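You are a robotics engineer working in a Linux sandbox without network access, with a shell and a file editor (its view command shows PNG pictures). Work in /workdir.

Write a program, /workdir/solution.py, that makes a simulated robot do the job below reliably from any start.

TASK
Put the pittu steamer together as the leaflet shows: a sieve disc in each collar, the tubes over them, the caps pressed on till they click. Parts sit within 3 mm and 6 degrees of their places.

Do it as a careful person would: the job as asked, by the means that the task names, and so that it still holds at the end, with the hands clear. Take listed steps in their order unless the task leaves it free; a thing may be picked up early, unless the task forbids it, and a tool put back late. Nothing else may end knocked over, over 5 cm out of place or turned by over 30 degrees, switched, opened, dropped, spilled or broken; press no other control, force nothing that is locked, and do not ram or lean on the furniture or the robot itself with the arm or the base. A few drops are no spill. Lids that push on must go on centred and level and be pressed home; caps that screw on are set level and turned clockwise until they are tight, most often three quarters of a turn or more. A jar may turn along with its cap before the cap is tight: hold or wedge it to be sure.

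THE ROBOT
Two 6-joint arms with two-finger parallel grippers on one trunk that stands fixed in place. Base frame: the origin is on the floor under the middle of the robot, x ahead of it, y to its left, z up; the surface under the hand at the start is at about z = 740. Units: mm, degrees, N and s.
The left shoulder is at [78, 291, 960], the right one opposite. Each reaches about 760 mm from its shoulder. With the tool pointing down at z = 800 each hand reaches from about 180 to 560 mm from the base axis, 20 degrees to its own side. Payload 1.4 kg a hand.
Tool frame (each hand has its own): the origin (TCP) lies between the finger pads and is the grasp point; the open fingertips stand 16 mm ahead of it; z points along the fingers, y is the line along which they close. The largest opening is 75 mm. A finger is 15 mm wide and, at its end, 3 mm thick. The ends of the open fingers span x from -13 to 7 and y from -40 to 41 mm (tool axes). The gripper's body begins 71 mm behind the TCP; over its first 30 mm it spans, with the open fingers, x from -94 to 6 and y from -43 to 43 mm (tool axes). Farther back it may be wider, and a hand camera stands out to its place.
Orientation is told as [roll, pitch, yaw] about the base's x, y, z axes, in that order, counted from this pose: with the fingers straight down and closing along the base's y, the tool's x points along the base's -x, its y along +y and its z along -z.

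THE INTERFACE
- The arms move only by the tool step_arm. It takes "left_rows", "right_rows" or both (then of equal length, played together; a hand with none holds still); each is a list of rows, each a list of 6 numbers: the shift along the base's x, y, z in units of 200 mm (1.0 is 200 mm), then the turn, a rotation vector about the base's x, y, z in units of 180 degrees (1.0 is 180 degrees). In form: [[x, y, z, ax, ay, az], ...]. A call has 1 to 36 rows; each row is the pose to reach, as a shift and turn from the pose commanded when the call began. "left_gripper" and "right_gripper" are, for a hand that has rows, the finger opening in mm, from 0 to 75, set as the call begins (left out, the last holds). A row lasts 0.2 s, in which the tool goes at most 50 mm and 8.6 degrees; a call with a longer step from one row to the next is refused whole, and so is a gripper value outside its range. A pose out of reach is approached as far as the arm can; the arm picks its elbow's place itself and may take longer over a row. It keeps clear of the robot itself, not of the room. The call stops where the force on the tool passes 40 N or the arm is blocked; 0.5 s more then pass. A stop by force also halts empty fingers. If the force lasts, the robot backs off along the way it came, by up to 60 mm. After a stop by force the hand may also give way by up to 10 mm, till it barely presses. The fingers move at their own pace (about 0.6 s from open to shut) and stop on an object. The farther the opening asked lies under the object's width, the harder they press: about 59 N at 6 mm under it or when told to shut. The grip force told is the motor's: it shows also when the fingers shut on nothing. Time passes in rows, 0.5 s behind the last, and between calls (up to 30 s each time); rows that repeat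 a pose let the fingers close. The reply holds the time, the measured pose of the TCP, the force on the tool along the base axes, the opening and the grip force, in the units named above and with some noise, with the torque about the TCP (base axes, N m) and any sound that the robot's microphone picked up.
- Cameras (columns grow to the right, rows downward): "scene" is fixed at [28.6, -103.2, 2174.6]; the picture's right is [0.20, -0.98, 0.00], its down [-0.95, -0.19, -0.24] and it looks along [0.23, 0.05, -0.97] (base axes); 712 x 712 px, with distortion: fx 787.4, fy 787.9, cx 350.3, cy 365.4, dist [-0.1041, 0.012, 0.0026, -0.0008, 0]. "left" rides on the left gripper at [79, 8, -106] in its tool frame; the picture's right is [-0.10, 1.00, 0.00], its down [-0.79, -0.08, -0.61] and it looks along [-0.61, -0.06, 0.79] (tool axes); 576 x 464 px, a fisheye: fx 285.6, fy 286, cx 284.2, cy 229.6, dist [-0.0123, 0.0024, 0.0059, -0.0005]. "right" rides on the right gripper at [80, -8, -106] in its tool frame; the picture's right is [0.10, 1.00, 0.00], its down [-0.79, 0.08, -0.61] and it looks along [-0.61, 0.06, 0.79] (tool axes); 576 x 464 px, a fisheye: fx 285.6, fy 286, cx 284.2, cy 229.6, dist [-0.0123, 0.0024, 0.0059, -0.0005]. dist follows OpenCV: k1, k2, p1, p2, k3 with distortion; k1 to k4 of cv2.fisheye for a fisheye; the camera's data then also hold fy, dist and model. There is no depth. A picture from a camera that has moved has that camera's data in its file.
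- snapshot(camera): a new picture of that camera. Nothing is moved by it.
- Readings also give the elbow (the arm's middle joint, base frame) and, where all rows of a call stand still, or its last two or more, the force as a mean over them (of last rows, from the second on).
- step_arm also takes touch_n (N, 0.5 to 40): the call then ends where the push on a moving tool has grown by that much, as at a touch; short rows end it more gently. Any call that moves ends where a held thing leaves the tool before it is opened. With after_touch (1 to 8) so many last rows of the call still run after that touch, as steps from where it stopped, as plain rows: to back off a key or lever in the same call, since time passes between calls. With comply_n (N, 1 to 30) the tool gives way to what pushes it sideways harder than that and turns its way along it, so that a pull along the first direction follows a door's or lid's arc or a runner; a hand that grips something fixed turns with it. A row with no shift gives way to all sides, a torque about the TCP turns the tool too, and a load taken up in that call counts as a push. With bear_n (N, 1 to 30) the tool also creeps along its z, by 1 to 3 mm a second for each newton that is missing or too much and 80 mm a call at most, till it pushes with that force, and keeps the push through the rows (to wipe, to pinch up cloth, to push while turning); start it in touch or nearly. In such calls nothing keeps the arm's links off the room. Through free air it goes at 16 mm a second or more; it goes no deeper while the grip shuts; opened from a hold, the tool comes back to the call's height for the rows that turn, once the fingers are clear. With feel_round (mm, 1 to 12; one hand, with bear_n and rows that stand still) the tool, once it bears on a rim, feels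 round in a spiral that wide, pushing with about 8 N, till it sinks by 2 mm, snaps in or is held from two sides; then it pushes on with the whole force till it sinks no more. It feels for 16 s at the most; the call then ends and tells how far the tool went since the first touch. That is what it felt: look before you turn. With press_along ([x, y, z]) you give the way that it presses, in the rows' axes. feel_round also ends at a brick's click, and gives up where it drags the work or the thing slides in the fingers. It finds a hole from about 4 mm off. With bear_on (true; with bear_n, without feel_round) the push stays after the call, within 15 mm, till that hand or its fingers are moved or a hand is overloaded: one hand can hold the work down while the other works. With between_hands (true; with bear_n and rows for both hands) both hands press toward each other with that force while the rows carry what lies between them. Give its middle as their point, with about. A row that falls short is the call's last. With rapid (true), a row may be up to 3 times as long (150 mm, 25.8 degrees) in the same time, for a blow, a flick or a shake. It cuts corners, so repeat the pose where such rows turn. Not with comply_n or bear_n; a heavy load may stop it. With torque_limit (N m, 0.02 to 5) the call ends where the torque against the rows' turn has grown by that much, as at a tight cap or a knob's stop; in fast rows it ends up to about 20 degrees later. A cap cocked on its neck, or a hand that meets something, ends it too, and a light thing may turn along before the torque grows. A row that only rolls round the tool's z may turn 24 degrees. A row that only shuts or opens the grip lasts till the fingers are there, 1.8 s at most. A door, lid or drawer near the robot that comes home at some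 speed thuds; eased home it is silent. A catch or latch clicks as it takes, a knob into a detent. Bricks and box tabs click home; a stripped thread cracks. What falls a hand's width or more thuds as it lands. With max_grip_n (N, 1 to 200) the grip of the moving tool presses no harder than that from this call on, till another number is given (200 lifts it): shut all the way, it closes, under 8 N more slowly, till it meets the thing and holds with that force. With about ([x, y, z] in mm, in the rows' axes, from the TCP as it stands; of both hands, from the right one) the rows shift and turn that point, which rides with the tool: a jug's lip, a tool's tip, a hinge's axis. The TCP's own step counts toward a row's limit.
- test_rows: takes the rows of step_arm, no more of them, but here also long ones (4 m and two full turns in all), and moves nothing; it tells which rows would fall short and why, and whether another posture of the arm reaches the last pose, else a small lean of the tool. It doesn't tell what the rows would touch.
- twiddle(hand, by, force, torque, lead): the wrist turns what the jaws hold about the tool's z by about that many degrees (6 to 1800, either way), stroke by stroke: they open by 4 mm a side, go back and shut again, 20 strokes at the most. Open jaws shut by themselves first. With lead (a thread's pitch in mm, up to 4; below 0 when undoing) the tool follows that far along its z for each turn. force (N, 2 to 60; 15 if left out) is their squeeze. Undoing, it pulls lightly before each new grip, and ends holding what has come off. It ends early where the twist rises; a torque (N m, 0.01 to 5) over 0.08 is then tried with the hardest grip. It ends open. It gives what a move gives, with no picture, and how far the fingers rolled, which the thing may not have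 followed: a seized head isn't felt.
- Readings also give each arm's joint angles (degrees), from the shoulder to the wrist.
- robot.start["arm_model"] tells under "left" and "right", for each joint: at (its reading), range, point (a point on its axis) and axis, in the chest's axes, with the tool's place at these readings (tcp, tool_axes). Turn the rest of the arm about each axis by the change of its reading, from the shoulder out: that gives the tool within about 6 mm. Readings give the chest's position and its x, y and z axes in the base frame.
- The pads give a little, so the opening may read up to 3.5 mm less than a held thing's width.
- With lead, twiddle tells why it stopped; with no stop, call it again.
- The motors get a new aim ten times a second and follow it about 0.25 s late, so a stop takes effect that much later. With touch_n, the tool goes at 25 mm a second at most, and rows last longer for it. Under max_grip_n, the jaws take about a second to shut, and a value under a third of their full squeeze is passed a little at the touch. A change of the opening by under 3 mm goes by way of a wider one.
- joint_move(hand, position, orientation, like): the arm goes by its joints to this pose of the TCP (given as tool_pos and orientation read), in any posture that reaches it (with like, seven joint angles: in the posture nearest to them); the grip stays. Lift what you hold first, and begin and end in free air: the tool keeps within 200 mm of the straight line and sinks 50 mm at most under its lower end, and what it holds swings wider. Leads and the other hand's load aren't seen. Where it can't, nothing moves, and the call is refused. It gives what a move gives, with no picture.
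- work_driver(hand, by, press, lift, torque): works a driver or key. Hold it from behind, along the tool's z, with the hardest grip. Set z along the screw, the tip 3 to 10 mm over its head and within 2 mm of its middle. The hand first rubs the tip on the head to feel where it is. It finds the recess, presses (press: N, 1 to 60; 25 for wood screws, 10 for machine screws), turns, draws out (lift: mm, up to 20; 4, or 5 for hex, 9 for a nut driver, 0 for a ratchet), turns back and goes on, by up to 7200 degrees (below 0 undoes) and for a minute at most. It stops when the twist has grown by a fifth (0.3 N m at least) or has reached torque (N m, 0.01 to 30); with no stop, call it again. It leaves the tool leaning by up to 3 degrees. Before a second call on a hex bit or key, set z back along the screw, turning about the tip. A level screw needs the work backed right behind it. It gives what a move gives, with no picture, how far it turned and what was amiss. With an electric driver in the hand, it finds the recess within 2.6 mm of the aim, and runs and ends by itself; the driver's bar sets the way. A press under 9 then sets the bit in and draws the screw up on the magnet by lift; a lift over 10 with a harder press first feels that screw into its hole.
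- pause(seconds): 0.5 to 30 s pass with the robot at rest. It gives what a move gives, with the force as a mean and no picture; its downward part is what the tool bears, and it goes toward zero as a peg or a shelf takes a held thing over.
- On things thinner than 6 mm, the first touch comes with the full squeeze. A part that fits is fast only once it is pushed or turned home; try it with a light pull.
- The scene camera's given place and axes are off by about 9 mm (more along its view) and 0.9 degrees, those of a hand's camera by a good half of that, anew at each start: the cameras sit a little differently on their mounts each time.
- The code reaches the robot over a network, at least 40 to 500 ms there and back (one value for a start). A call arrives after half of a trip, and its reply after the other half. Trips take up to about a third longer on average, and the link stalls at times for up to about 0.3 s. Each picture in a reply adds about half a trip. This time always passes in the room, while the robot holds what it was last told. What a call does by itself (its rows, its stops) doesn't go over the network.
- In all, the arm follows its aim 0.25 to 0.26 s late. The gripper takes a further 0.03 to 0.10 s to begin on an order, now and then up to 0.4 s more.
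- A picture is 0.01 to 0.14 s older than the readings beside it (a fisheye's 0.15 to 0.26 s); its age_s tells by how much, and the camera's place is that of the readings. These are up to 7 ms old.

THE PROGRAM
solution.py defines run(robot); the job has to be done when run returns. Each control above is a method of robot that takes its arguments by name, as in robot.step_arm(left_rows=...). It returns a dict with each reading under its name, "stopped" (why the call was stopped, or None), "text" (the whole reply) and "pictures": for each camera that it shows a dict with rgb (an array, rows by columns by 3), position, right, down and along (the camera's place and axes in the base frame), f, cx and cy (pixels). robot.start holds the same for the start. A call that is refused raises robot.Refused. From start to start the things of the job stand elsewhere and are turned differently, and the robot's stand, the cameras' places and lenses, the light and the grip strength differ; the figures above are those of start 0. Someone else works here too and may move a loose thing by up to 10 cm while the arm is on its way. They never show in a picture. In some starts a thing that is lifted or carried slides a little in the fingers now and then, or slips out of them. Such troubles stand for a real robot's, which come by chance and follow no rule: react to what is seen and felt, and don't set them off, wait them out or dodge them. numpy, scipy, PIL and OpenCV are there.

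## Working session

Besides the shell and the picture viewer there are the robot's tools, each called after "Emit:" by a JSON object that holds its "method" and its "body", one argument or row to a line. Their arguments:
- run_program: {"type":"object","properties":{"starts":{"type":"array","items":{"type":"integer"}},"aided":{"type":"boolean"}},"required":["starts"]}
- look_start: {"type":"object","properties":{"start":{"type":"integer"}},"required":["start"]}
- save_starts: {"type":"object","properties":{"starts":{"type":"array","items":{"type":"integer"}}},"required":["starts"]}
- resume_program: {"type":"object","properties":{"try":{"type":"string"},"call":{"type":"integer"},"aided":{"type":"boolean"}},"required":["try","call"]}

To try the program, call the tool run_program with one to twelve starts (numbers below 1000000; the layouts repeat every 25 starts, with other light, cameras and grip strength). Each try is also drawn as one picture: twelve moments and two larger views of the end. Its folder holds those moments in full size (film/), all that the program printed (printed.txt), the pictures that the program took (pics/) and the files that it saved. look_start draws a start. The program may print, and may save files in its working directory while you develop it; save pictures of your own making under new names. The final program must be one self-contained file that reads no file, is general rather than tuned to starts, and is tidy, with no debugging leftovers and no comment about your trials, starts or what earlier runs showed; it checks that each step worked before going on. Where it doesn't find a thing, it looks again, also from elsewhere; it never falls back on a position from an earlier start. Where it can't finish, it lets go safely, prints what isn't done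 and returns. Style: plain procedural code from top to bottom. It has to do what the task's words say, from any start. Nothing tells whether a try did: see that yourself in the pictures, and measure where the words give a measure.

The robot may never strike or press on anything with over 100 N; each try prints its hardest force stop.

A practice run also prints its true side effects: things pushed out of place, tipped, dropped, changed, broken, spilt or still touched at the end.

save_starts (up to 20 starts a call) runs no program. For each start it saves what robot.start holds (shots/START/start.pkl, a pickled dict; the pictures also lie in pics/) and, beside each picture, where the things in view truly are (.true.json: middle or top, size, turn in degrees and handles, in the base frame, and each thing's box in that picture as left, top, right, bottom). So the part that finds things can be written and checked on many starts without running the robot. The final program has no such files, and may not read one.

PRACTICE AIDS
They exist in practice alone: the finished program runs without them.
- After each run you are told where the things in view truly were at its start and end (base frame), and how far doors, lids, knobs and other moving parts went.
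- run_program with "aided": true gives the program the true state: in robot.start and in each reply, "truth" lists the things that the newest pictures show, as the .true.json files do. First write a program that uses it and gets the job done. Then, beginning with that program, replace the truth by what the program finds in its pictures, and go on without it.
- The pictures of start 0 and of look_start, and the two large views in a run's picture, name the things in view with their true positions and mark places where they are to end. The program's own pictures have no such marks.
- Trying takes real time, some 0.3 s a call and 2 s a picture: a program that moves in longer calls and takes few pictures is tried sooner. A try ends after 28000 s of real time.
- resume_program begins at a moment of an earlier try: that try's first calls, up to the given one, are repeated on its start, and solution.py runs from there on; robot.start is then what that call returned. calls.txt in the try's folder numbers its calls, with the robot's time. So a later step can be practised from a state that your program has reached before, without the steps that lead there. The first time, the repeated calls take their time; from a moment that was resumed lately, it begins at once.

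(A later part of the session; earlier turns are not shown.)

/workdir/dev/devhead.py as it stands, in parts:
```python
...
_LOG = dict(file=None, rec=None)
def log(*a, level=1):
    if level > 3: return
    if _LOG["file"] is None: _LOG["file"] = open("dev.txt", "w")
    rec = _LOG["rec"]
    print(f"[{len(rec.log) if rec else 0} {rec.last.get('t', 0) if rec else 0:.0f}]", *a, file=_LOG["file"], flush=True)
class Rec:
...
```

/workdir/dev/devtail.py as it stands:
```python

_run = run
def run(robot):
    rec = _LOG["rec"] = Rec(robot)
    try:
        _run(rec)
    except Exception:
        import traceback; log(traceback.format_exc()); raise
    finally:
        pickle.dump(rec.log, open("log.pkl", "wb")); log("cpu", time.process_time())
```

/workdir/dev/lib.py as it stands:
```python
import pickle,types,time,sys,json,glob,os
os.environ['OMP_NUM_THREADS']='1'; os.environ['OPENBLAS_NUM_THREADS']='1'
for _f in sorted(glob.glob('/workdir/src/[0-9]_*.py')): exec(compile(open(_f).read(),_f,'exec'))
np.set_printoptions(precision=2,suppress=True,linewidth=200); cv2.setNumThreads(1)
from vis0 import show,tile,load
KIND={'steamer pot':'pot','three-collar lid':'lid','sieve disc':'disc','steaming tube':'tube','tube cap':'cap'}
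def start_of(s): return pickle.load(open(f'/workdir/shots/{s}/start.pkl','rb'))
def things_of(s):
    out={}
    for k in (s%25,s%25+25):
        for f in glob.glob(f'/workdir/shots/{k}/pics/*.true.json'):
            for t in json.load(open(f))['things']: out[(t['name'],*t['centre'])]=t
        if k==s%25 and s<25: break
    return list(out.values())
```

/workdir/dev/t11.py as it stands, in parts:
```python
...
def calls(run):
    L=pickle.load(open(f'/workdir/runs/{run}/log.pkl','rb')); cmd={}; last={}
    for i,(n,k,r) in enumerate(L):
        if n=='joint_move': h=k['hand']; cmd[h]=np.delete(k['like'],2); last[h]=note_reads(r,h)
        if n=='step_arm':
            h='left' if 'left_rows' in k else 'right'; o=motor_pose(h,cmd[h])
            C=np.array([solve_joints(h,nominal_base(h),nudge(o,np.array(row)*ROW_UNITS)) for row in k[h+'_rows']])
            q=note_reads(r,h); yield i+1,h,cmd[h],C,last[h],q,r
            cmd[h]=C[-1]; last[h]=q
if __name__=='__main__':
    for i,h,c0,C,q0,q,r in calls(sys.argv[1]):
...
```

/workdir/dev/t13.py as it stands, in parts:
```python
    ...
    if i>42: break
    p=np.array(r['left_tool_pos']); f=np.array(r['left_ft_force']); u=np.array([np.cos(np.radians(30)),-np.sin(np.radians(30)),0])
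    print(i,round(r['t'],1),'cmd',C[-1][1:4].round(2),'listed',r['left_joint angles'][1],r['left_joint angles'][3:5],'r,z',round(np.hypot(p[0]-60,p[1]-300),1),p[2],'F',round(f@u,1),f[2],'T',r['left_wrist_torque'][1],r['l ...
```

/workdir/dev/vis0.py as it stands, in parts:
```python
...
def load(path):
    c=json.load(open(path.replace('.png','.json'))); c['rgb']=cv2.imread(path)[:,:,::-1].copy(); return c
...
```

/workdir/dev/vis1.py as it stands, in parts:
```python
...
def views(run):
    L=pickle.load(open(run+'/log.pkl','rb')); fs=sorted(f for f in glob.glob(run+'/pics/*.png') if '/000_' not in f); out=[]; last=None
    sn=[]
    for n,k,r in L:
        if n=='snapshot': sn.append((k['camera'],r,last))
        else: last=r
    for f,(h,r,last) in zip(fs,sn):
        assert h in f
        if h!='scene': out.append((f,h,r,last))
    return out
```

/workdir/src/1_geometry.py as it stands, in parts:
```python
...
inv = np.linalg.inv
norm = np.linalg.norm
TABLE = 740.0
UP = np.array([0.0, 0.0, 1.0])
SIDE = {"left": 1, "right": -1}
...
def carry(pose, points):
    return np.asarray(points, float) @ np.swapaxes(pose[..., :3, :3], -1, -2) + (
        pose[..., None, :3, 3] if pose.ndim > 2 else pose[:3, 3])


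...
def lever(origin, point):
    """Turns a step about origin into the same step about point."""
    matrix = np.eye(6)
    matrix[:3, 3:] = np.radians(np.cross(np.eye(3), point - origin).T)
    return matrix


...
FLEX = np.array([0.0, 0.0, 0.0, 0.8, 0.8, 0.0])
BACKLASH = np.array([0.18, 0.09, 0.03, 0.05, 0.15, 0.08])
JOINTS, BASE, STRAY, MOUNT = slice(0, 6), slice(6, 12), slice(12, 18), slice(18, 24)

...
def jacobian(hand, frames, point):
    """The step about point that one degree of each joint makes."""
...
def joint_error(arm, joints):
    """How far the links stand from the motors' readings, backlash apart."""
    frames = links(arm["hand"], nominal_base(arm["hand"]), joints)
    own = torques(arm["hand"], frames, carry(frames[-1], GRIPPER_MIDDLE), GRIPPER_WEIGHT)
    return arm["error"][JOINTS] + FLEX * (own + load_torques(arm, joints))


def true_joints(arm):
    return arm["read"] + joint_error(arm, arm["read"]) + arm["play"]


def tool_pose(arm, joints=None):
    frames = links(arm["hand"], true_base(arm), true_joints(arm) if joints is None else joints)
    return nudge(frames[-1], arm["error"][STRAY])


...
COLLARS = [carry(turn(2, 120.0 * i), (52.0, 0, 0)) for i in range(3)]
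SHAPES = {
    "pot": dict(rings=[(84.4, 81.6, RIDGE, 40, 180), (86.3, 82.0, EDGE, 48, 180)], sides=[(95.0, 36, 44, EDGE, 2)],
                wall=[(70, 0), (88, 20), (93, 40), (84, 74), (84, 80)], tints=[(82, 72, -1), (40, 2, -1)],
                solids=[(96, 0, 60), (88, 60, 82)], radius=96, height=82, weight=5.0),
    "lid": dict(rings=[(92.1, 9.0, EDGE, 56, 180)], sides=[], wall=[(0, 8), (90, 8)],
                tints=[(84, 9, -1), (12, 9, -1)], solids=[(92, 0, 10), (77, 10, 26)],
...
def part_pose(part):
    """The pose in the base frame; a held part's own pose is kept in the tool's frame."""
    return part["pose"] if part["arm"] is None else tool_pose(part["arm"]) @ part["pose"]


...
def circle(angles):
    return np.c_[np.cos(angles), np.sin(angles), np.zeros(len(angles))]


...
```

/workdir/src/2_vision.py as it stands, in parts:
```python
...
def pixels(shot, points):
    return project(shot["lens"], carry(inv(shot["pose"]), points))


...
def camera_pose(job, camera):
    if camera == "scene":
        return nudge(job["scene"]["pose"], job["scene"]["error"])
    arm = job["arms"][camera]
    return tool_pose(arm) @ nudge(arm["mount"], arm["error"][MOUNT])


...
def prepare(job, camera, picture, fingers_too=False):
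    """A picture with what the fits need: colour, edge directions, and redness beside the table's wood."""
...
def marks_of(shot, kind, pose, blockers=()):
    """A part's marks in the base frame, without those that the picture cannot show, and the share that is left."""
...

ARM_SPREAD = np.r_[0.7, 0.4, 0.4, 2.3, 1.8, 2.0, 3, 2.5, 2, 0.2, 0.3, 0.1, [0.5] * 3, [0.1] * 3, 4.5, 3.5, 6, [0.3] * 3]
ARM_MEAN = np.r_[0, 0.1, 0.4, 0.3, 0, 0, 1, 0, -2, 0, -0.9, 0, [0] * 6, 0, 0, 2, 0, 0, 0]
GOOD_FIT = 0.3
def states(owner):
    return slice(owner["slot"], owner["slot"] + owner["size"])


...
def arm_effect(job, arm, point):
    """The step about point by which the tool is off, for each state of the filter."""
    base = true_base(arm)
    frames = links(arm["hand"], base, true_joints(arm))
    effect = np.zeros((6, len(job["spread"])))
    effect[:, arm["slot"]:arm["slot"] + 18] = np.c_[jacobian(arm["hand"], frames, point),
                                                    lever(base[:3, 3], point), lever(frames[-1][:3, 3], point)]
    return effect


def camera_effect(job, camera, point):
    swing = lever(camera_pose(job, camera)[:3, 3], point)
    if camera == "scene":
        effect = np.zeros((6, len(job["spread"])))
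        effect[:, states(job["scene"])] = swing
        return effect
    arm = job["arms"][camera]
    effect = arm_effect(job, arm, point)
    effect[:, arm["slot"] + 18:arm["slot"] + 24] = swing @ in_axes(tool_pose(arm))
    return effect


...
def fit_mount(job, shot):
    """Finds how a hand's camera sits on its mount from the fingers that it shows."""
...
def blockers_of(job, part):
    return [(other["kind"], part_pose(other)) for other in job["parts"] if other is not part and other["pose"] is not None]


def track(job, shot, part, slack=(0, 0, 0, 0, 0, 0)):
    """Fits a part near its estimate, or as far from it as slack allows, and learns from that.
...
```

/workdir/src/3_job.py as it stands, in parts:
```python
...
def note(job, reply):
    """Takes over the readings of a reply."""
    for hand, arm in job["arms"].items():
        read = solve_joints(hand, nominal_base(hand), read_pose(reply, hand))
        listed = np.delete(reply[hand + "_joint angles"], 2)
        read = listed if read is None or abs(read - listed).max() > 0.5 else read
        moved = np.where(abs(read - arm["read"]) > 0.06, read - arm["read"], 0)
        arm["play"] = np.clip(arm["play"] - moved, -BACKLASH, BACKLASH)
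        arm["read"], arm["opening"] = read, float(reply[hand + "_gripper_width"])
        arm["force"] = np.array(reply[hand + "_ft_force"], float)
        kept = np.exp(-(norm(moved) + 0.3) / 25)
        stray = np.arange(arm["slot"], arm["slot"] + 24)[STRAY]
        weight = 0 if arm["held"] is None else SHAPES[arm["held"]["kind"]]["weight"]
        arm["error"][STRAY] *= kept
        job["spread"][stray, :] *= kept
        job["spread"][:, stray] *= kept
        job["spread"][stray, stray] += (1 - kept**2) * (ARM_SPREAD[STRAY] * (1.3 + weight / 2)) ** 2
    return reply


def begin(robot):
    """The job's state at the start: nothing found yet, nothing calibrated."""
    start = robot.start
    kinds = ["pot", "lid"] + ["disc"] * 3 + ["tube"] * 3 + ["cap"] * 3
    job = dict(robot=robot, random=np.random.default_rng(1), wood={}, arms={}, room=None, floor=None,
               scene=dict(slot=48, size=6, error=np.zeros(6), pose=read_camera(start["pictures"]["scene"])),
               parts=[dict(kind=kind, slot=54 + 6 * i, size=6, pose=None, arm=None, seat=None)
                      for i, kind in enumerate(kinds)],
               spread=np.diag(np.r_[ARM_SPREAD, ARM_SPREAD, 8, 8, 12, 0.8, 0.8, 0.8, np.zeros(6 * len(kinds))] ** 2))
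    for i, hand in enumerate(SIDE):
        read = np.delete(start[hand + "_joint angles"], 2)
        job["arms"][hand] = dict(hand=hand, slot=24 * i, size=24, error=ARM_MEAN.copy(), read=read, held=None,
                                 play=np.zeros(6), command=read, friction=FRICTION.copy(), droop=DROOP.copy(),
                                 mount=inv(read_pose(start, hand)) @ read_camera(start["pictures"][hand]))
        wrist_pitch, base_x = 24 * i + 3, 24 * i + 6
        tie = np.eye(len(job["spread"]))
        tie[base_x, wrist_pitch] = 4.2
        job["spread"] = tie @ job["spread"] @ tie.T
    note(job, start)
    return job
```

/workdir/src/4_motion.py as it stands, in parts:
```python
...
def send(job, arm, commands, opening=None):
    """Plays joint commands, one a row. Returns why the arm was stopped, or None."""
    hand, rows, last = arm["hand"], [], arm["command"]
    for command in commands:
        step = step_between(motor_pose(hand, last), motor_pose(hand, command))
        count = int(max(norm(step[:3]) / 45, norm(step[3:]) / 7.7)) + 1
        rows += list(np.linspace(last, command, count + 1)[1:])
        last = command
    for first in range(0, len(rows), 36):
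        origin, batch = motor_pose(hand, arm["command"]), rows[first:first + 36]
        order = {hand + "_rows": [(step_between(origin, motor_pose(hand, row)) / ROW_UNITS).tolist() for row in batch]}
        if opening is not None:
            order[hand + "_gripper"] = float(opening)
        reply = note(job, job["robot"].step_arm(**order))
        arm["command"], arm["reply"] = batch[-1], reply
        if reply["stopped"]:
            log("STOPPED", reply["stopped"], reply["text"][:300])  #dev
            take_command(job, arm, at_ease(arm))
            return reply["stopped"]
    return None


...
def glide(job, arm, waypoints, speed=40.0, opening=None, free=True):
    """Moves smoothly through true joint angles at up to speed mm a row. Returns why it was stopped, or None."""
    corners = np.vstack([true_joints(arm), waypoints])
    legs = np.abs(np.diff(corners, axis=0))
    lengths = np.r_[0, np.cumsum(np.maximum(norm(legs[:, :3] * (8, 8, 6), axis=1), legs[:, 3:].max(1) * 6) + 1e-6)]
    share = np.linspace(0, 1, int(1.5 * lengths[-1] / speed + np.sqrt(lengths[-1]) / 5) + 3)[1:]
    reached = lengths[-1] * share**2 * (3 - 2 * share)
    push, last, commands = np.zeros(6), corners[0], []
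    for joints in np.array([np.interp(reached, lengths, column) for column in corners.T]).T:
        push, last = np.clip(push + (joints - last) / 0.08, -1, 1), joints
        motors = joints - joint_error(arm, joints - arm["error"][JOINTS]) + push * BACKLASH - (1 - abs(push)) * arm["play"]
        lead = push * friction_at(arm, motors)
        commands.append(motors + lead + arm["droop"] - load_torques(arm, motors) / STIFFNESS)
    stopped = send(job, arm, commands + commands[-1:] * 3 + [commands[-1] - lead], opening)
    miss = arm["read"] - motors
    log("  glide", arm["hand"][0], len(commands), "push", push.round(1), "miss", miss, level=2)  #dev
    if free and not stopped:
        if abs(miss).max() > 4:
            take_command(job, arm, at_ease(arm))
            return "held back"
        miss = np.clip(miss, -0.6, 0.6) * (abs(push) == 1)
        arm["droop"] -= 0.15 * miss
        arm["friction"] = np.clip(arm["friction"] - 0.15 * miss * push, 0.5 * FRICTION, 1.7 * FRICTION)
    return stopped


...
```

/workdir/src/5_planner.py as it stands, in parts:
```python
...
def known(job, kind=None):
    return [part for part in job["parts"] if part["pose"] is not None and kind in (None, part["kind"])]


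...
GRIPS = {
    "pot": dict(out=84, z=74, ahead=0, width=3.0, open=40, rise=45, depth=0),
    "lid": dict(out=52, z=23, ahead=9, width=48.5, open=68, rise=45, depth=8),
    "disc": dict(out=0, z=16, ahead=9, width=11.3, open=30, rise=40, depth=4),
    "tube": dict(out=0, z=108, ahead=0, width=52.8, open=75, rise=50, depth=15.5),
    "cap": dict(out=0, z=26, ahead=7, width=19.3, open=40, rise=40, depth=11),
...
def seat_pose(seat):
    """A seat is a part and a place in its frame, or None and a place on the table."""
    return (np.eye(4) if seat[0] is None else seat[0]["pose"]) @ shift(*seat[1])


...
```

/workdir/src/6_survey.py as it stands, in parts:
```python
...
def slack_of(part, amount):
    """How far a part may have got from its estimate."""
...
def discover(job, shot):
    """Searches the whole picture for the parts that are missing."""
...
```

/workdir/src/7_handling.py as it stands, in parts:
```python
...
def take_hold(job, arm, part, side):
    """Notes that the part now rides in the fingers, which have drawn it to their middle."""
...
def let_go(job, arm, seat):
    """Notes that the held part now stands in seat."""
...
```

View /workdir/view/a.jpg

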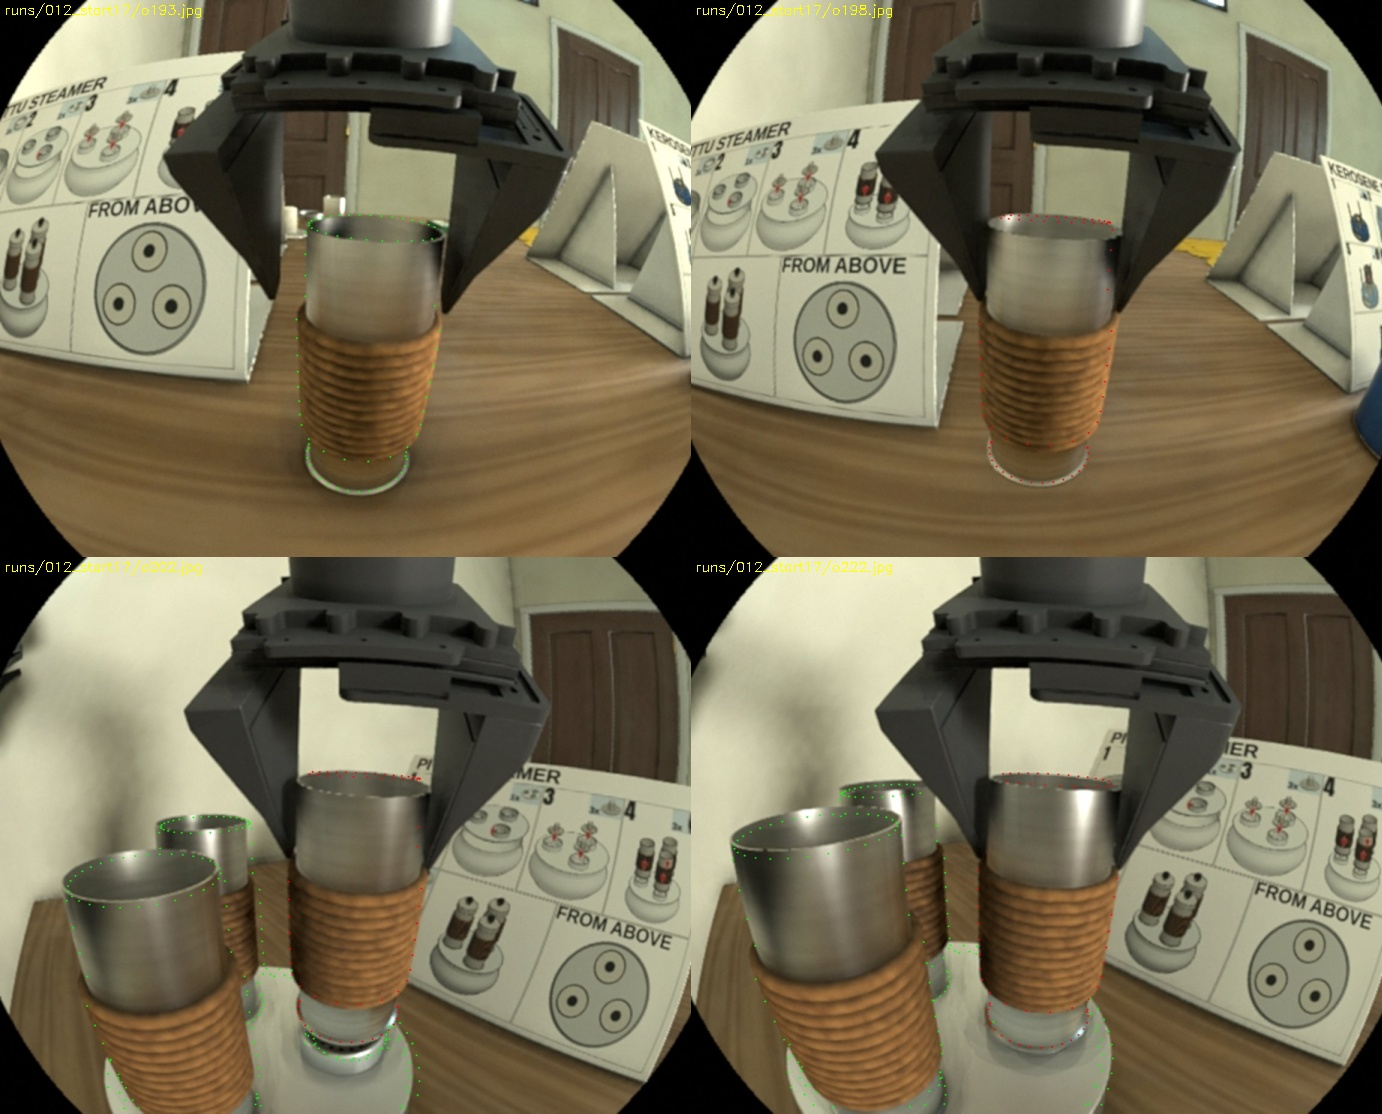

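```bash
cd /workdir && ls runs/012_start17/pics | head -8; ls runs/012_start17/pics | wc -l; head -30 runs/012_start17/calls.txt | cut -c1-120; sed -n 1,62p runs/012_start17/dev.txt | grep -v glide | cut -c1-130; python - <<'E'
import pickle
L=pickle.load(open('/workdir/runs/012_start17/log.pkl','rb'))
print(L[3][0],L[3][1],{k:v for k,v in L[3][2].items() if k!='truth'})
E
```

```text
000_left.json
000_left.png
000_right.json
000_right.png
000_scene.json
000_scene.png
005_left.json
005_left.png
196
1 1.6 s joint_move
2 3.2 s joint_move
3 5.1 s pause
4 5.5 s snapshot
5 6.4 s snapshot
6 7.2 s snapshot
7 20.0 s step_arm
8 20.4 s snapshot
9 25.0 s step_arm
10 25.4 s snapshot
11 30.1 s step_arm
12 30.5 s snapshot
13 36.6 s step_arm
14 41.8 s step_arm
15 42.2 s snapshot
16 46.8 s step_arm
17 47.2 s snapshot
18 52.2 s step_arm
19 52.6 s snapshot
20 59.0 s step_arm
21 67.1 s step_arm
22 67.5 s snapshot
23 71.3 s step_arm
24 71.7 s snapshot
25 74.2 s step_arm
26 76.5 s step_arm
27 78.2 s step_arm
28 81.6 s step_arm
29 82.0 s snapshot
30 88.7 s step_arm
[6 5] found scene lid [570. 174.] 0.84
[6 5] found scene pot [486. -98.] 0.94
[6 5] found scene cap [ 530. -330.] 0.93
[6 5] found scene cap [ 422. -326.] 0.92
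[6 5] found scene cap [ 410. -438.] 0.92
[6 5] found scene disc [430. 294.] 0.85
[6 5] found scene disc [334. 218.] 0.85
[6 5] found scene disc [442. 198.] 0.83
[6 5] found scene tube [ 322. -270.] 0.6
[6 5] found scene tube [ 654. -414.] 0.56
[6 5] found scene tube [ 518. -418.] 0.53
[8 20]   track left pot [488.07 -89.26 740.  ] True 0.86 3.7
[8 20]   track left lid [574.   195.48 740.  ] True 0.71 3.7
[8 20]   track left disc [424.58 312.08 740.  ] True 0.85 0.3
[8 20]   track left disc [330.76 235.68 740.  ] True 0.86 0.9
[8 20]   track left disc [439.47 216.27 740.  ] True 0.84 0.4
[8 20]   track left tube [ 324.75 -252.02  740.  ] True 0.33 4.2
[8 20]   track left tube [ 521.36 -395.08  740.  ] True 0.45 0.7
[8 20]   track left cap [ 424.51 -305.03  740.  ] True 0.5 0.8
[8 20]   track left cap [ 412.32 -418.26  740.  ] True 0.37 0.4
[10 25]   track left pot [490.41 -80.93 740.  ] True 0.85 3.9
[10 25]   track left lid [577.02 197.19 740.  ] True 0.7 6.6
[10 25]   track left disc [428.3  314.96 740.  ] True 0.86 0.6
[10 25]   track left disc [333.23 239.29 740.  ] True 0.86 0.9
[10 25]   track left disc [441.72 218.29 740.  ] True 0.83 0.3
[12 30]   track left pot [489.68 -79.9  740.  ] True 0.93 3.9
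[12 30]   track left lid [577.05 197.52 740.  ] True 0.8 3.2
[12 30]   track left tube [ 651.57 -391.89  740.  ] True 0.34 0.8
[15 42]   track right pot [486.64 -81.94 740.  ] True 0.85 1.5
[15 42]   track right lid [576.1  195.14 740.  ] True 0.6 2.2
[15 42]   track right disc [427.76 312.84 740.  ] True 0.64 0.2
[15 42]   track right disc [332.76 236.9  740.  ] True 0.67 0.4
[15 42]   track right disc [441.18 215.97 740.  ] True 0.69 0.2
[15 42]   track right tube [ 320.36 -249.5   740.  ] True 0.7 1.2
[15 42]   track right tube [ 649.04 -393.58  740.  ] True 0.47 0.5
[15 42]   track right tube [ 514.42 -395.23  740.  ] True 0.68 10.9
[15 42]   track right cap [ 526.22 -308.71  740.  ] True 0.9 0.2
[15 42]   track right cap [ 419.44 -304.56  740.  ] True 0.91 0.5
[15 42]   track right cap [ 405.87 -417.26  740.  ] True 0.89 0.6
[17 47]   track right pot [488.36 -80.57 740.  ] True 0.89 10.6
[17 47]   track right lid [576.44 196.23 740.  ] True 0.6 3.8
[17 47]   track right tube [ 321.07 -248.62  740.  ] True 0.83 0.8
[17 47]   track right tube [ 649.87 -392.68  740.  ] True 0.57 0.8
[17 47]   track right tube [ 515.02 -394.18  739.99] True 0.68 7.5
[17 47]   track right cap [ 527.1  -307.64  740.  ] True 0.92 0.2
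[17 47]   track right cap [ 420.3 -303.6  740. ] True 0.92 0.4
[17 47]   track right cap [ 406.92 -416.38  740.  ] True 0.91 0.9
[19 52]   track right pot [488.94 -80.7  740.  ] True 0.95 1.0
[19 52]   track right lid [576.41 196.54 740.  ] True 0.67 1.0
[19 52]   track right tube [ 649.79 -392.84  740.  ] True 0.63 3.0
[19 52]   track right tube [ 515.23 -394.15  739.99] True 0.74 2.1
[19 52]   track right cap [ 527.12 -307.56  740.  ] True 0.86 0.3
[20 59] PLAN lid {'cost': np.float64(14.3), 'arm': 'left', 'part': None, 'seat': None, 'lean': 26, 'side': -1, 'pick_yaw': np.floa
[20 59]   route 1 706 16 1
snapshot {'camera': 'left'} {'stopped': None, 'text': 'taken', 'taken': '', 'pictures': {'left': {'position': array([ 133.7,  321.3, 1134.2]), 'right': array([-0.1277,  0.9914,  0.0282]), 'down': array([0.5783, 0.0512, 0.8142]), 'along': array([ 0.8058,  0.1203, -0.5799]), 'f': 285.6, 'cx': 284.2, 'cy': 229.6, 'fy': 286.0, 'dist': array([-0.0123,  0.0024,  0.0059, -0.0005]), 'model': 'fisheye', 'age_s': 0.224}}}
```

```bash
cd /workdir && python - <<'E'
p='/workdir/dev/devtail.py'; s=open(p).read()
s=s.replace('''    rec = _LOG["rec"] = Rec(robot)
''','''    rec = _LOG["rec"] = Rec(robot)
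    pickle.dump({a: (b if a != 'pictures' else {c: {x: y for x, y in p.items() if x != 'rgb'} for c, p in b.items()}) for a, b in robot.start.items()}, open("start.pkl", "wb"))
''')
open(p,'w').write(s)
E
cat > dev/replay.py <<'E'
"""Replays the vision and the filter over a recorded run."""
import lib
from lib import *
from PIL import Image
VERB=[0]
def log(*a,level=1):
    if level<=VERB[0]: print(*a)
lib.log=log
SEAT=dict(lid=74.,disc=21.,tube=10.,cap=114.)
def load_run(run):
    d=f'/workdir/runs/{run}'; L=pickle.load(open(d+'/log.pkl','rb'))
    if os.path.exists(d+'/start.pkl'):
        st=pickle.load(open(d+'/start.pkl','rb'))
        for c,p in st['pictures'].items(): p['rgb']=np.array(Image.open(f'{d}/pics/000_{c}.png').convert('RGB'))
    else: st=start_of(int(run.split('start')[1]))
    files=sorted([f for f in glob.glob(d+'/pics/*.png') if not os.path.basename(f).startswith('000')],key=lambda f:int(os.path.basename(f).split('_')[0]))
    snaps=[i for i,(n,k,r) in enumerate(L) if n=='snapshot']
    return st,L,dict(zip(snaps,files))
def true_foot(part,truth):
    T=[t for t in truth or [] if KIND.get(t['name'])==part['kind']]
    if not T: return None
    h=SHAPES[part['kind']]['height']/2; m=carry(part_pose(part),UP*h)
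    t=min(T,key=lambda t:norm(m-t['centre']))
    return m-t['centre'],t['tilt']
def replay(run,on_shot,upto=10**9):
    st,L,files=load_run(run)
    class R: pass
    r=R(); r.start=st; job=begin(r)
    for hand in SIDE: fit_mount(job,prepare(job,hand,st['pictures'][hand],True))
    for i,(n,k,rep) in enumerate(L[:upto]):
        if n=='snapshot':
            c=k['camera']; pic=dict(rep['pictures'][c],rgb=np.array(Image.open(files[i]).convert('RGB')))
            on_shot(job,i+1,c,pic,rep.get('truth')); continue
        if 'left_tool_pos' not in rep: continue
        hand=next((h for h in SIDE if h+'_gripper' in k),None); arm=job['arms'].get(hand)
        if hand and k[hand+'_gripper']>0 and arm['held'] is not None:
            part=arm['held']; foot=part_pose(part)[:3,3]
            seats=[(None,foot)] if foot[2]<TABLE+15 else [(p,UP*SEAT[part['kind']]+c) for p in known(job,dict(lid='pot',disc='lid',tube='lid',cap='tube')[part['kind']]) for c in (COLLARS if p['kind']=='lid' else [np.zeros(3)])]
            let_go(job,arm,min(seats,key=lambda s:norm(seat_pose(s)[:3,3]-foot)))
        note(job,rep)
        if hand and k[hand+'_gripper']==0 and arm['held'] is None and arm['opening']>2:
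            tool=tool_pose(arm); part=min([p for p in known(job) if p['arm'] is None and not any(q['seat'] and q['seat'][0] is p for q in known(job))],key=lambda p:abs(norm(p['pose'][:2,3]-tool[:2,3])-GRIPS[p['kind']]['out']))
            y=(inv(tool)@part['pose'])[1,3]
            take_hold(job,arm,part,-np.sign(y) if GRIPS[part['kind']]['out'] else 0)
    return job
def draw(job,shot,rgb,name):
    im=np.clip(rgb[:,:,::-1]*(100/np.median(rgb)),0,255).astype(np.uint8); im=cv2.resize(im,None,fx=2,fy=2,interpolation=cv2.INTER_CUBIC)
    shot['pose']=camera_pose(job,shot['camera'])
    for part in known(job):
        marks=marks_of(shot,part['kind'],part_pose(part),blockers_of(job,part))[0]
        for u in pixels(shot,marks[marks[:,7]==0,:3]): cv2.circle(im,(int((u[0]*2+.5)*8),int((u[1]*2+.5)*8)),10,(0,255,0) if part['arm'] is None else (0,0,255),-1,cv2.LINE_AA,3)
    cv2.imwrite(name,im[::-1,::-1] if shot['camera']!='scene' else im)
E
cat > dev/r1.py <<'E'
from replay import *
def on_shot(job,i,c,pic,truth):
    if i in (4,5): fit_mount(job,prepare(job,c,pic,True)); return
    shot=prepare(job,c,pic); out=[]
    for part in sorted(known(job),key=lambda p:p['arm'] is None):
        if part['kind']=='pot' and known(job,'lid') and part_pose(known(job,'lid')[0])[2,3]>800 and norm(part_pose(known(job,'lid')[0])[:2,3]-part['pose'][:2,3])<8 and known(job,'lid')[0]['arm'] is None: continue
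        if part['kind']=='disc' and part['seat']: continue
        f=track(job,shot,part,slack_of(part,1.0))
        if f is not None:
            e=true_foot(part,truth)
            out.append(f"{part['kind'][0]}{'*' if part['arm'] else ''}{'' if f else '!'} q{part['quality']:.2f} s{part.get('surprise',0):.0f}"+('' if e is None else ' (%.0f %.0f %.0f)'%tuple(e[0])))
    if i<20: discover(job,shot)
    if i>=int(sys.argv[2]): print(i,c[0],' | '.join(out))
    if str(i) in sys.argv[4:]: draw(job,shot,pic['rgb'],f'/workdir/view/r{i}.jpg')
job=replay(sys.argv[1],on_shot,int(sys.argv[3]))
for a in job['arms'].values(): print(a['hand'],a['error'][JOINTS],a['error'][BASE],a['error'][MOUNT])
E
cd dev && time python r1.py 012_start17 130 320 202 222 | cut -c1-260
```

```text
131 l t q0.80 s6 (-0 1 0) | t q0.50 s3 (1 2 0) | t q0.58 s1 (0 1 0) | c q0.78 s0 (-0 1 1) | c q0.72 s1 (-0 1 1)
133 l t q0.75 s5 (-0 1 0) | t q0.44 s2 (1 2 0) | t q0.54 s1 (0 1 0) | c q0.73 s0 (-0 1 1) | c q0.70 s1 (-0 1 1)
136 l t* q0.58 s0 (-2 2 -0) | t q0.54 s3 (1 2 0) | t q0.64 s0 (0 1 0) | c q0.80 s0 (-0 1 1) | c q0.73 s0 (-0 1 1)
138 l t* q0.76 s0 (-3 -1 -1) | l q0.81 s12 (-1 1 0) | t q0.49 s7 (1 2 0) | t q0.59 s0 (0 1 0) | c q0.72 s1 (-0 1 1) | c q0.67 s1 (-0 1 1) | c q0.50 s1 (0 1 1)
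140 l t* q0.74 s0 (0 3 0) | l q0.86 s13 (-1 1 0) | t q0.43 s3 (1 2 0) | t q0.57 s0 (0 1 0) | c q0.69 s1 (-0 1 1) | c q0.67 s1 (-0 1 1) | c q0.52 s1 (0 1 1)
145 l t* q0.73 s0 (-2 1 1) | l q0.76 s7 (-1 1 0) | t q0.44 s3 (1 2 0) | t q0.53 s1 (0 1 0) | c q0.68 s1 (-0 1 1) | c q0.64 s2 (-0 1 1) | c q0.52 s2 (0 1 1)
150 l t* q0.69 s0 (-2 2 -2) | l q0.85 s8 (-1 1 0) | t q0.36 s3 (1 2 0) | t q0.49 s1 (0 1 0) | c q0.63 s0 (-0 1 1) | c q0.64 s1 (-0 1 1) | c q0.51 s1 (0 1 1)
153 l l q0.68 s10 (-1 1 0) | t q0.70 s2 (-1 1 -0) | t q0.47 s1 (1 1 0) | t q0.58 s1 (0 1 0) | c q0.73 s0 (-0 1 1) | c q0.69 s1 (-0 1 1) | c q0.51 s1 (0 1 1)
157 r t q0.40 s10 (-0 1 0) | t q0.70 s2 (-1 0 0) | c q0.90 s1 (-1 0 1)
159 r t q0.75 s42 (0 3 0) | c q0.85 s28 (-0 3 1)
163 r t* q0.73 s1 (-2 0 -1) | c q0.90 s8 (-1 3 1)
165 r t* q0.84 s1 (-1 1 -0) | l q0.84 s4 (-1 1 0)
167 r t* q0.87 s1 (-1 3 2) | l q0.74 s20 (-1 1 0)
171 r t* q0.87 s1 (-2 2 0) | l q0.88 s12 (-1 1 0)
173 r t* q0.87 s0 (-1 1 0) | l q0.78 s4 (-1 1 0)
181 r t* q0.86 s1 (-1 -0 1) | l q0.80 s3 (-1 1 0)
186 r t* q0.87 s0 (-2 1 0) | l q0.78 s6 (-1 1 0) | t q0.58 s3 (-1 1 0)
189 r l q0.88 s4 (-1 1 0) | t q0.63 s2 (-1 1 -0) | t q0.76 s1 (-1 1 -0)
191 r t q0.82 s35 (2 4 0)
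193 r t q0.71 s29 (-0 1 0)
198 r t* q0.76 s4 (0 4 3)
200 r t* q0.77 s1 (-1 2 0) | t q0.74 s0 (-0 2 -0) | t q0.85 s2 (0 2 -0)
202 r t* q0.76 s1 (-2 4 -0) | t q0.65 s10 (-0 2 -0) | t q0.76 s1 (0 2 0)
209 r t* q0.77 s16 (0 2 -0) | t q0.64 s1 (-0 2 -0) | t q0.80 s0 (0 2 0)
211 r t* q0.76 s13 (1 2 -1) | t q0.62 s1 (-0 2 -0) | t q0.78 s0 (0 2 0)
217 r t* q0.75 s48 (1 3 0) | t q0.66 s1 (-0 2 -0) | t q0.77 s0 (0 2 0)
219 r t* q0.74 s5 (1 3 -1) | t q0.62 s1 (-0 2 -0) | t q0.78 s1 (0 2 0)
222 r t* q0.74 s13 (2 2 0) | t q0.65 s3 (-0 2 -0) | t q0.76 s1 (0 2 0)
227 r t* q0.72 s128 (5 5 -2) | t q0.70 s4 (-0 2 -0) | t q0.72 s2 (0 2 0)
230 r t q0.79 s0 (-0 2 -0) | t q0.65 s1 (0 2 0) | t q0.71 s2 (0 2 0)
232 r t q0.33 s11 (0 2 -0) | t q0.30 s2 (0 2 0) | c q0.72 s1 (1 3 1) | c q0.81 s9 (1 1 1) | c q0.77 s5 (1 1 1)
234 r l q0.68 s2 (-0 2 0) | t q0.48 s8 (-0 2 0) | t q0.43 s15 (-0 2 -0) | c q0.58 s7 (-0 2 1) | c q0.68 s3 (0 1 1) | c q0.66 s1 (1 1 1)
238 r c* q0.79 s0 (-0 1 -1) | t q0.32 s1 (-0 2 0) | t q0.32 s1 (-0 2 -0) | c q0.76 s2 (1 1 1)
240 r c* q0.73 s0 (1 0 1) | t q0.51 s13 (0 2 -0) | t q0.54 s4 (-0 2 0)
242 r c* q0.66 s0 (-1 6 -1) | t q0.54 s24 (-0 2 -0) | t q0.67 s24 (-1 2 0)
248 r c* q0.60 s0 (1 2 1) | t q0.75 s2 (-0 2 -0) | t q0.50 s1 (0 2 0)
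256 r c* q0.61 s0 (-1 3 -2) | t q0.49 s1 (-0 2 0)
259 r t q0.36 s6 (-0 2 -0) | t q0.45 s1 (-0 2 0) | c q0.64 s1 (-1 2 1)
261 r t q0.37 s13 (-1 2 0) | c q0.83 s11 (1 2 1)
263 r t q0.55 s11 (-1 2 0) | c q0.72 s32 (1 -0 1)
268 r c* q0.80 s0 (1 1 -1)
270 r c* q0.69 s0 (2 1 -1) | t q0.59 s8 (0 2 -0) | c q0.66 s3 (-1 2 1)
272 r c* q0.70 s0 (-2 6 -0) | t q0.38 s33 (-2 5 -0) | t q0.33 s22 (-0 2 -0) | c q0.70 s21 (-1 2 1)
276 r c* q0.67 s0 (0 1 2) | t q0.64 s7 (-1 3 -0) | c q0.64 s4 (-1 2 1)
284 r c* q0.63 s1 (-2 3 -2) | t q0.40 s11 (-2 3 -0) | c q0.64 s17 (-1 2 1)
287 r t q0.48 s12 (-1 3 0) | c q0.69 s1 (-1 3 1) | c q0.70 s3 (-1 2 1)
290 r c q0.91 s3 (1 2 1)
292 r c q0.80 s5 (1 2 1)
297 r c* q0.83 s0 (1 1 -1)
299 r c* q0.66 s1 (1 1 1) | t q0.61 s9 (-0 3 0) | t q0.50 s4 (-0 2 -0) | t q0.45 s3 (0 3 -0) | c q0.77 s1 (-1 2 1) | c q0.64 s2 (-0 2 1)
301 r c* q0.72 s1 (-2 4 -0) | t q0.61 s33 (-3 4 -0) | t q0.36 s7 (-0 2 -0) | t q0.59 s5 (0 2 -0) | c q0.85 s4 (-1 2 1) | c q0.44 s4 (-1 2 1)
305 r c* q0.83 s0 (1 1 1) | t q0.70 s10 (-1 3 -0) | t q0.49 s11 (-0 2 -0) | t q0.67 s1 (0 3 -0) | c q0.93 s0 (-1 2 1) | c q0.76 s1 (-1 2 1)
313 r c* q0.84 s0 (-1 4 -0) | t q0.63 s10 (-1 3 -0) | t q0.42 s9 (-0 2 -0) | t q0.49 s11 (0 3 -0) | c q0.93 s2 (-1 2 1) | c q0.66 s5 (-1 2 1)
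316 r t q0.50 s1 (-1 3 -0) | t q0.51 s5 (-0 2 -0) | t q0.63 s37 (2 5 -0) | c q0.77 s2 (-1 2 1) | c q0.53 s0 (-1 2 1) | c q0.89 s1 (-0 3 1)
left [ 0.3  1.2  0.1 -0.3  1.5 -2.1] [-1.  -0.6  2.3  0.2 -1.1 -0. ] [-2.  -0.1  0.5 -0.2  0.1  0.2]
right [ 0.3  1.2 -0.4  0.6  0.4  3.4] [ 1.2 -1.2  0.2 -0.1 -1.   0. ] [ 8.4  3.3 -1.7 -0.2  0.4 -0. ]
real	0m41.465s
user	0m39.177s
sys	0m1.947s
```

```bash
cd /workdir && python - <<'E'
p='src/1_geometry.py'; s=open(p).read()
s=s.replace('''BACKLASH = np.array([0.18, 0.09, 0.03, 0.05, 0.15, 0.08])
JOINTS, BASE, STRAY, MOUNT = slice(0, 6), slice(6, 12), slice(12, 18), slice(18, 24)''','''JOINTS, BASE, STRAY, MOUNT, BACKLASH = (slice(i, i + 6) for i in range(0, 30, 6))''')
s=s.replace('''joint_error(arm, arm["read"]) + arm["play"]''','''joint_error(arm, arm["read"]) + arm["play"] * arm["error"][BACKLASH]''')
open(p,'w').write(s)
p='src/2_vision.py'; s=open(p).read()
s=s.replace('''ARM_SPREAD = np.r_[0.7, 0.4, 0.4, 2.3, 1.8, 2.0, 3, 2.5, 2, 0.2, 0.3, 0.1, [0.5] * 3, [0.1] * 3, 4.5, 3.5, 6, [0.3] * 3]
ARM_MEAN = np.r_[0, 0.1, 0.4, 0.3, 0, 0, 1, 0, -2, 0, -0.9, 0, [0] * 6, 0, 0, 2, 0, 0, 0]''','''ARM_MEAN = np.array([[0, 0.1, 0.4, 0.3, 0, 0], [1, 0, -2, 0, -0.9, 0], [0, 0, 0, 0, 0, 0], [0, 0, 2, 0, 0, 0],
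                     [0.18, 0.09, 0.03, 0.05, 0.15, 0.08]]).ravel()
ARM_SPREAD = np.array([[0.7, 0.4, 0.4, 2.3, 1.8, 2.0], [3, 2.5, 2, 0.2, 0.3, 0.1], [0.5, 0.5, 0.5, 0.1, 0.1, 0.1],
                       [4.5, 3.5, 6, 0.3, 0.3, 0.3], [0.15, 0.1, 0.1, 0.15, 0.2, 0.2]]).ravel()''')
s=s.replace('''    effect[:, arm["slot"]:arm["slot"] + 18] = np.c_[jacobian(arm["hand"], frames, point),
                                                    lever(base[:3, 3], point), lever(frames[-1][:3, 3], point)]''','''    moves = jacobian(arm["hand"], frames, point)
    effect[:, states(arm)] = np.c_[moves, lever(base[:3, 3], point), lever(frames[-1][:3, 3], point),
                                   np.zeros((6, 6)), moves * arm["play"]]''')
s=s.replace('''effect[:, arm["slot"] + 18:arm["slot"] + 24] = swing''','''effect[:, states(arm)][:, MOUNT] = swing''')
open(p,'w').write(s)
p='src/3_job.py'; s=open(p).read()
s=s.replace('''np.clip(arm["play"] - moved, -BACKLASH, BACKLASH)''','''np.clip(arm["play"] - moved / np.maximum(arm["error"][BACKLASH], 0.05), -1, 1)''')
s=s.replace('''np.arange(arm["slot"], arm["slot"] + 24)[STRAY]''','''arm["slot"] + np.arange(arm["size"])[STRAY]''')
s=s.replace('slot=48','slot=60').replace('slot=54 + 6','slot=66 + 6').replace('slot=24 * i, size=24','slot=30 * i, size=30').replace('24 * i + 3, 24 * i + 6','30 * i + 3, 30 * i + 6')
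open(p,'w').write(s)
p='src/4_motion.py'; s=open(p).read()
s=s.replace('''        motors = joints - joint_error(arm, joints - arm["error"][JOINTS]) + push * BACKLASH - (1 - abs(push)) * arm["play"]''','''        play = ((1 - abs(push)) * arm["play"] - push) * arm["error"][BACKLASH]
        motors = joints - joint_error(arm, joints - arm["error"][JOINTS]) - play''')
open(p,'w').write(s)
p='dev/r1.py'; s=open(p).read()
s=s.replace("a['error'][MOUNT])","a['error'][MOUNT],a['error'][BACKLASH])")
open(p,'w').write(s)
E
cd dev && (python r1.py 012_start13 1000 1000 > /tmp/a13 &  python r1.py 012_start17 155 320 202 222 | cut -c1-260; wait; cat /tmp/a13; python r1.py 012_start5 1000 1000 )
```

```text
157 r t q0.47 s1 (-1 1 0) | t q0.70 s2 (-1 1 1) | c q0.90 s1 (-1 1 1)
159 r t q0.75 s5 (-1 1 1) | c q0.85 s1 (-1 1 1)
163 r t* q0.73 s1 (-2 1 1) | c q0.90 s1 (-1 1 1)
165 r t* q0.84 s1 (-1 1 1) | l q0.76 s3 (-1 2 1)
167 r t* q0.87 s1 (-1 1 1) | l q0.78 s5 (-1 2 1)
171 r t* q0.87 s1 (-2 2 1) | l q0.88 s2 (-1 2 1)
173 r t* q0.87 s0 (-1 2 2) | l q0.74 s4 (-1 2 1)
181 r t* q0.86 s1 (-2 1 1) | l q0.79 s2 (-1 2 1)
186 r t* q0.87 s0 (-2 1 1) | l q0.78 s4 (-1 2 1)
189 r l q0.78 s4 (-1 2 1) | t q0.63 s1 (-1 2 0) | t q0.76 s1 (-1 2 0)
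191 r t q0.82 s18 (1 2 0)
193 r t q0.72 s4 (1 2 0)
198 r t* q0.76 s3 (-0 3 2)
200 r t* q0.77 s1 (-1 4 1) | t q0.76 s2 (-0 2 0) | t q0.85 s2 (-0 2 0)
202 r t* q0.76 s2 (-1 2 0) | t q0.62 s0 (-0 3 0) | t q0.76 s0 (-0 2 0)
209 r t* q0.77 s16 (1 2 -1) | t q0.64 s1 (-0 3 -0) | t q0.80 s1 (-0 2 0)
211 r t* q0.76 s13 (0 3 1) | t q0.62 s3 (-0 3 0) | t q0.78 s1 (-0 2 0)
217 r t* q0.75 s50 (1 3 -1) | t q0.66 s1 (-0 3 -0) | t q0.77 s1 (-0 2 0)
219 r t* q0.74 s4 (1 3 0) | t q0.60 s2 (-0 3 -0) | t q0.79 s1 (-0 2 0)
222 r t* q0.74 s13 (0 3 -0) | t q0.66 s1 (-0 3 -0) | t q0.75 s0 (-0 2 0)
227 r t* q0.72 s58 (1 3 -2) | t q0.71 s1 (-0 3 -0) | t q0.72 s1 (-0 2 0)
230 r t q0.79 s1 (-0 3 -0) | t q0.65 s1 (-0 2 0) | t q0.70 s0 (-0 2 0)
232 r t q0.33 s4 (-0 2 0) | t q0.30 s2 (-0 2 0) | c q0.72 s1 (-0 1 1) | c q0.81 s2 (-0 1 1) | c q0.77 s1 (0 2 1)
234 r l q0.61 s7 (-1 2 1) | t q0.48 s2 (-1 2 0) | t q0.44 s14 (-1 2 -0) | c q0.58 s3 (-1 1 1) | c q0.68 s5 (-1 1 1) | c q0.66 s1 (-0 2 1)
238 r c* q0.79 s0 (-1 1 -0) | t q0.32 s1 (-1 1 0) | t q0.32 s2 (-1 2 -0) | c q0.76 s1 (-0 2 1)
240 r c* q0.73 s0 (-0 1 1) | t q0.52 s8 (-1 2 -0) | t q0.53 s3 (-1 2 0)
242 r c* q0.66 s0 (0 3 -0) | t q0.57 s2 (-1 2 -0) | t q0.67 s3 (-1 2 0)
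248 r c* q0.60 s0 (-0 4 1) | t q0.76 s1 (-1 2 -0) | t q0.50 s4 (-0 2 0)
256 r c* q0.62 s0 (-1 3 -1) | t q0.51 s13 (-1 2 0)
259 r t q0.44 s4 (-1 2 -0) | t q0.53 s14 (-1 2 0) | c q0.63 s2 (-2 2 1)
261 r t q0.35 s6 (-1 2 0) | c q0.83 s8 (-1 2 1)
263 r t q0.51 s3 (-1 2 0) | c q0.72 s5 (-1 2 1)
268 r c* q0.80 s0 (-1 3 -0) | t q0.32 s6 (-1 2 0)
270 r c* q0.69 s0 (1 2 -0) | t q0.55 s2 (-1 2 -0) | c q0.67 s1 (-2 2 1)
272 r c* q0.70 s0 (-1 4 0) | t q0.48 s5 (-1 2 -0) | t q0.31 s14 (-1 2 0) | c q0.70 s4 (-2 2 1)
276 r c* q0.67 s0 (-1 2 1) | t q0.57 s5 (-1 3 -0) | c q0.65 s3 (-2 2 1)
284 r c* q0.63 s1 (-2 3 -1) | t q0.44 s10 (-1 2 -0) | c q0.64 s5 (-2 2 1)
287 r t q0.62 s10 (-1 2 -0) | c q0.70 s1 (-0 3 1) | c q0.70 s8 (-1 2 1)
290 r c q0.91 s2 (-0 2 0)
292 r c q0.81 s2 (-0 2 0)
297 r c* q0.83 s0 (0 2 -1)
299 r c* q0.67 s1 (-0 2 0) | t q0.50 s1 (-1 2 -0) | t q0.48 s8 (-1 2 -0) | t q0.45 s2 (-1 2 -0) | c q0.77 s1 (-1 2 1) | c q0.64 s2 (-1 2 1)
301 r c* q0.72 s1 (-1 2 1) | t q0.76 s6 (-1 2 -0) | t q0.39 s1 (-1 2 0) | t q0.59 s4 (-1 2 -0) | c q0.85 s0 (-1 2 1) | c q0.45 s1 (-1 2 1)
305 r c* q0.83 s0 (-0 2 1) | t q0.67 s1 (-1 2 -0) | t q0.49 s10 (-1 2 0) | t q0.66 s2 (-1 2 -0) | c q0.93 s0 (-1 2 1) | c q0.77 s2 (-1 2 1)
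313 r c* q0.84 s0 (-1 3 1) | t q0.67 s2 (-1 2 -0) | t q0.39 s9 (-1 1 0) | t q0.57 s7 (-1 2 -0) | c q0.93 s0 (-1 2 1) | c q0.68 s4 (-1 2 1)
316 r t q0.60 s6 (-1 2 -0) | t q0.48 s1 (-1 1 0) | t q0.58 s54 (2 3 -0) | c q0.77 s0 (-1 2 1) | c q0.53 s0 (-1 2 1) | c q0.89 s1 (-1 3 1)
left [ 0.3  1.1  0.3 -0.3  1.4 -2.1] [-1.2 -1.1  1.9  0.1 -1.2 -0. ] [-2.  -0.2  0.5 -0.2  0.1  0.2] [0.1 0.  0.  0.  0.  0. ]
right [0.2 1.1 0.  0.5 0.4 3.4] [ 1.3 -0.7  0.4 -0.1 -1.2  0. ] [ 8.4  3.3 -1.7 -0.2  0.5 -0. ] [ 0.  0.  0. -0. -0.  0.]
left [ 0.3  1.5 -0.4  1.3  1.4  0.4] [ 4.4  0.1 -0.1  0.1 -1.2 -0. ] [-0.4  1.2 11.   0.1  0.1  0.4] [ 0.  0.  0. -0.  0.  0.]
right [-0.3  0.2  0.2  0.5 -1.1  0.7] [ 2.6 -0.6 -1.4  0.  -0.9 -0. ] [ 4.7 -1.6 -7.1 -0.8 -0.1  0.3] [0.1 0.1 0.  0.  0.  0.1]
left [ 0.7  1.1 -0.1  1.4  1.8  1.1] [ 5.2 -1.3 -0.8  0.2 -1.3 -0. ] [ 2.9  1.1 -4.8 -0.4  0.5  0.2] [ 0.  0.  0. -0. -0.  0.]
right [-0.4  0.3  0.3 -0.1 -0.4 -2.7] [-0.2  0.8 -1.2 -0.  -0.9 -0. ] [-9.4  3.4 10.4  0.1 -0.2 -0.2] [ 0.   0.1  0.   0.  -0.  -0. ]
```

```bash
cd /workdir/dev && sed -i 's/^VERB=\[0\]/VERB=[0]; np.set_printoptions(precision=2,suppress=True,linewidth=220)/' replay.py && cat > r2.py <<'E'
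from replay import *
def go(run):
    S=[]
    def on_shot(job,i,c,pic,truth):
        if i in (4,5): fit_mount(job,prepare(job,c,pic,True)); return
        shot=prepare(job,c,pic); first=True
        for part in sorted(known(job),key=lambda p:p['arm'] is None):
            if part['kind']=='pot' and known(job,'lid') and part_pose(known(job,'lid')[0])[2,3]>800 and norm(part_pose(known(job,'lid')[0])[:2,3]-part['pose'][:2,3])<8 and known(job,'lid')[0]['arm'] is None: continue
            if part['kind']=='disc' and part['seat']: continue
            if track(job,shot,part,slack_of(part,1.0)) and part['arm'] is None and first: S.append(part['surprise']); first=False
        if i<20: discover(job,shot)
    job=replay(run,on_shot)
    print(run,'surprise',np.percentile(S,(50,75,90,100)))
    for a in job['arms'].values(): print('  ',a['hand'][0],a['error'][JOINTS],a['error'][BASE],a['error'][BACKLASH],np.sqrt(np.diag(job['spread'])[states(a)][BACKLASH]))
if __name__=='__main__':
    from multiprocessing import Pool
    Pool(2).map(go,sys.argv[1:],1)
E
python r2.py 012_start17 012_start13 012_start5 010_start13 010_start17 010_start12
```

```text
012_start17 surprise [ 3.36  5.66  7.91 40.12]
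   l [ 0.3   1.08  0.31 -0.29  1.44 -2.12] [-1.21 -1.08  1.9   0.12 -1.23 -0.  ] [0.06 0.   0.01 0.04 0.02 0.02] [0.01 0.01 0.01 0.02 0.02 0.03]
   r [0.22 1.06 0.02 0.52 0.37 3.38] [ 1.34 -0.71  0.43 -0.05 -1.19  0.  ] [ 0.01  0.    0.   -0.01 -0.04  0.03] [0.01 0.01 0.01 0.02 0.02 0.04]
012_start13 surprise [ 3.18  6.35  9.25 21.16]
   l [ 0.32  1.47 -0.4   1.29  1.4   0.36] [ 4.39  0.07 -0.12  0.06 -1.22 -0.01] [ 0.05  0.03  0.   -0.01  0.03  0.03] [0.01 0.01 0.01 0.01 0.01 0.02]
   r [-0.26  0.16  0.21  0.46 -1.06  0.74] [ 2.63 -0.57 -1.42  0.04 -0.86 -0.01] [0.11 0.09 0.02 0.04 0.01 0.05] [0.06 0.1  0.05 0.15 0.08 0.08]
012_start5 surprise [ 2.    3.54  6.87 17.15]
   l [ 0.66  1.12 -0.06  1.37  1.84  1.07] [ 5.21 -1.26 -0.8   0.17 -1.27 -0.01] [ 0.04  0.02  0.   -0.   -0.    0.01] [0.01 0.01 0.01 0.02 0.03 0.03]
   r [-0.39  0.26  0.25 -0.14 -0.42 -2.66] [-0.17  0.85 -1.18 -0.04 -0.94 -0.01] [ 0.03  0.08  0.02  0.04 -0.01 -0.03] [0.06 0.1  0.05 0.15 0.08 0.09]multiprocessing.pool.RemoteTraceback: 
"""
Traceback (most recent call last):
  File "/workdir/dev/r2.py", line 12, in go
    job=replay(run,on_shot)
  File "/workdir/dev/replay.py", line 33, in replay
    on_shot(job,i+1,c,pic,rep.get('truth')); continue
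    ~~~~~~~^^^^^^^^^^^^^^^^^^^^^^^^^^^^^^^^
  File "/workdir/dev/r2.py", line 5, in on_shot
    if i in (4,5): fit_mount(job,prepare(job,c,pic,True)); return
                   ~~~~~~~~~^^^^^^^^^^^^^^^^^^^^^^^^^^^^^
  File "/workdir/src/2_vision.py", line 268, in fit_mount
    arm = job["arms"][shot["camera"]]
          ~~~~~~~~~~~^^^^^^^^^^^^^^^^
KeyError: 'scene'
"""

The above exception was the direct cause of the following exception:

Traceback (most recent call last):
  File "/workdir/dev/r2.py", line 17, in <module>
    Pool(2).map(go,sys.argv[1:],1)
    ~~~~~~~~~~~^^^^^^^^^^^^^^^^^^^
KeyError: 'scene'
```

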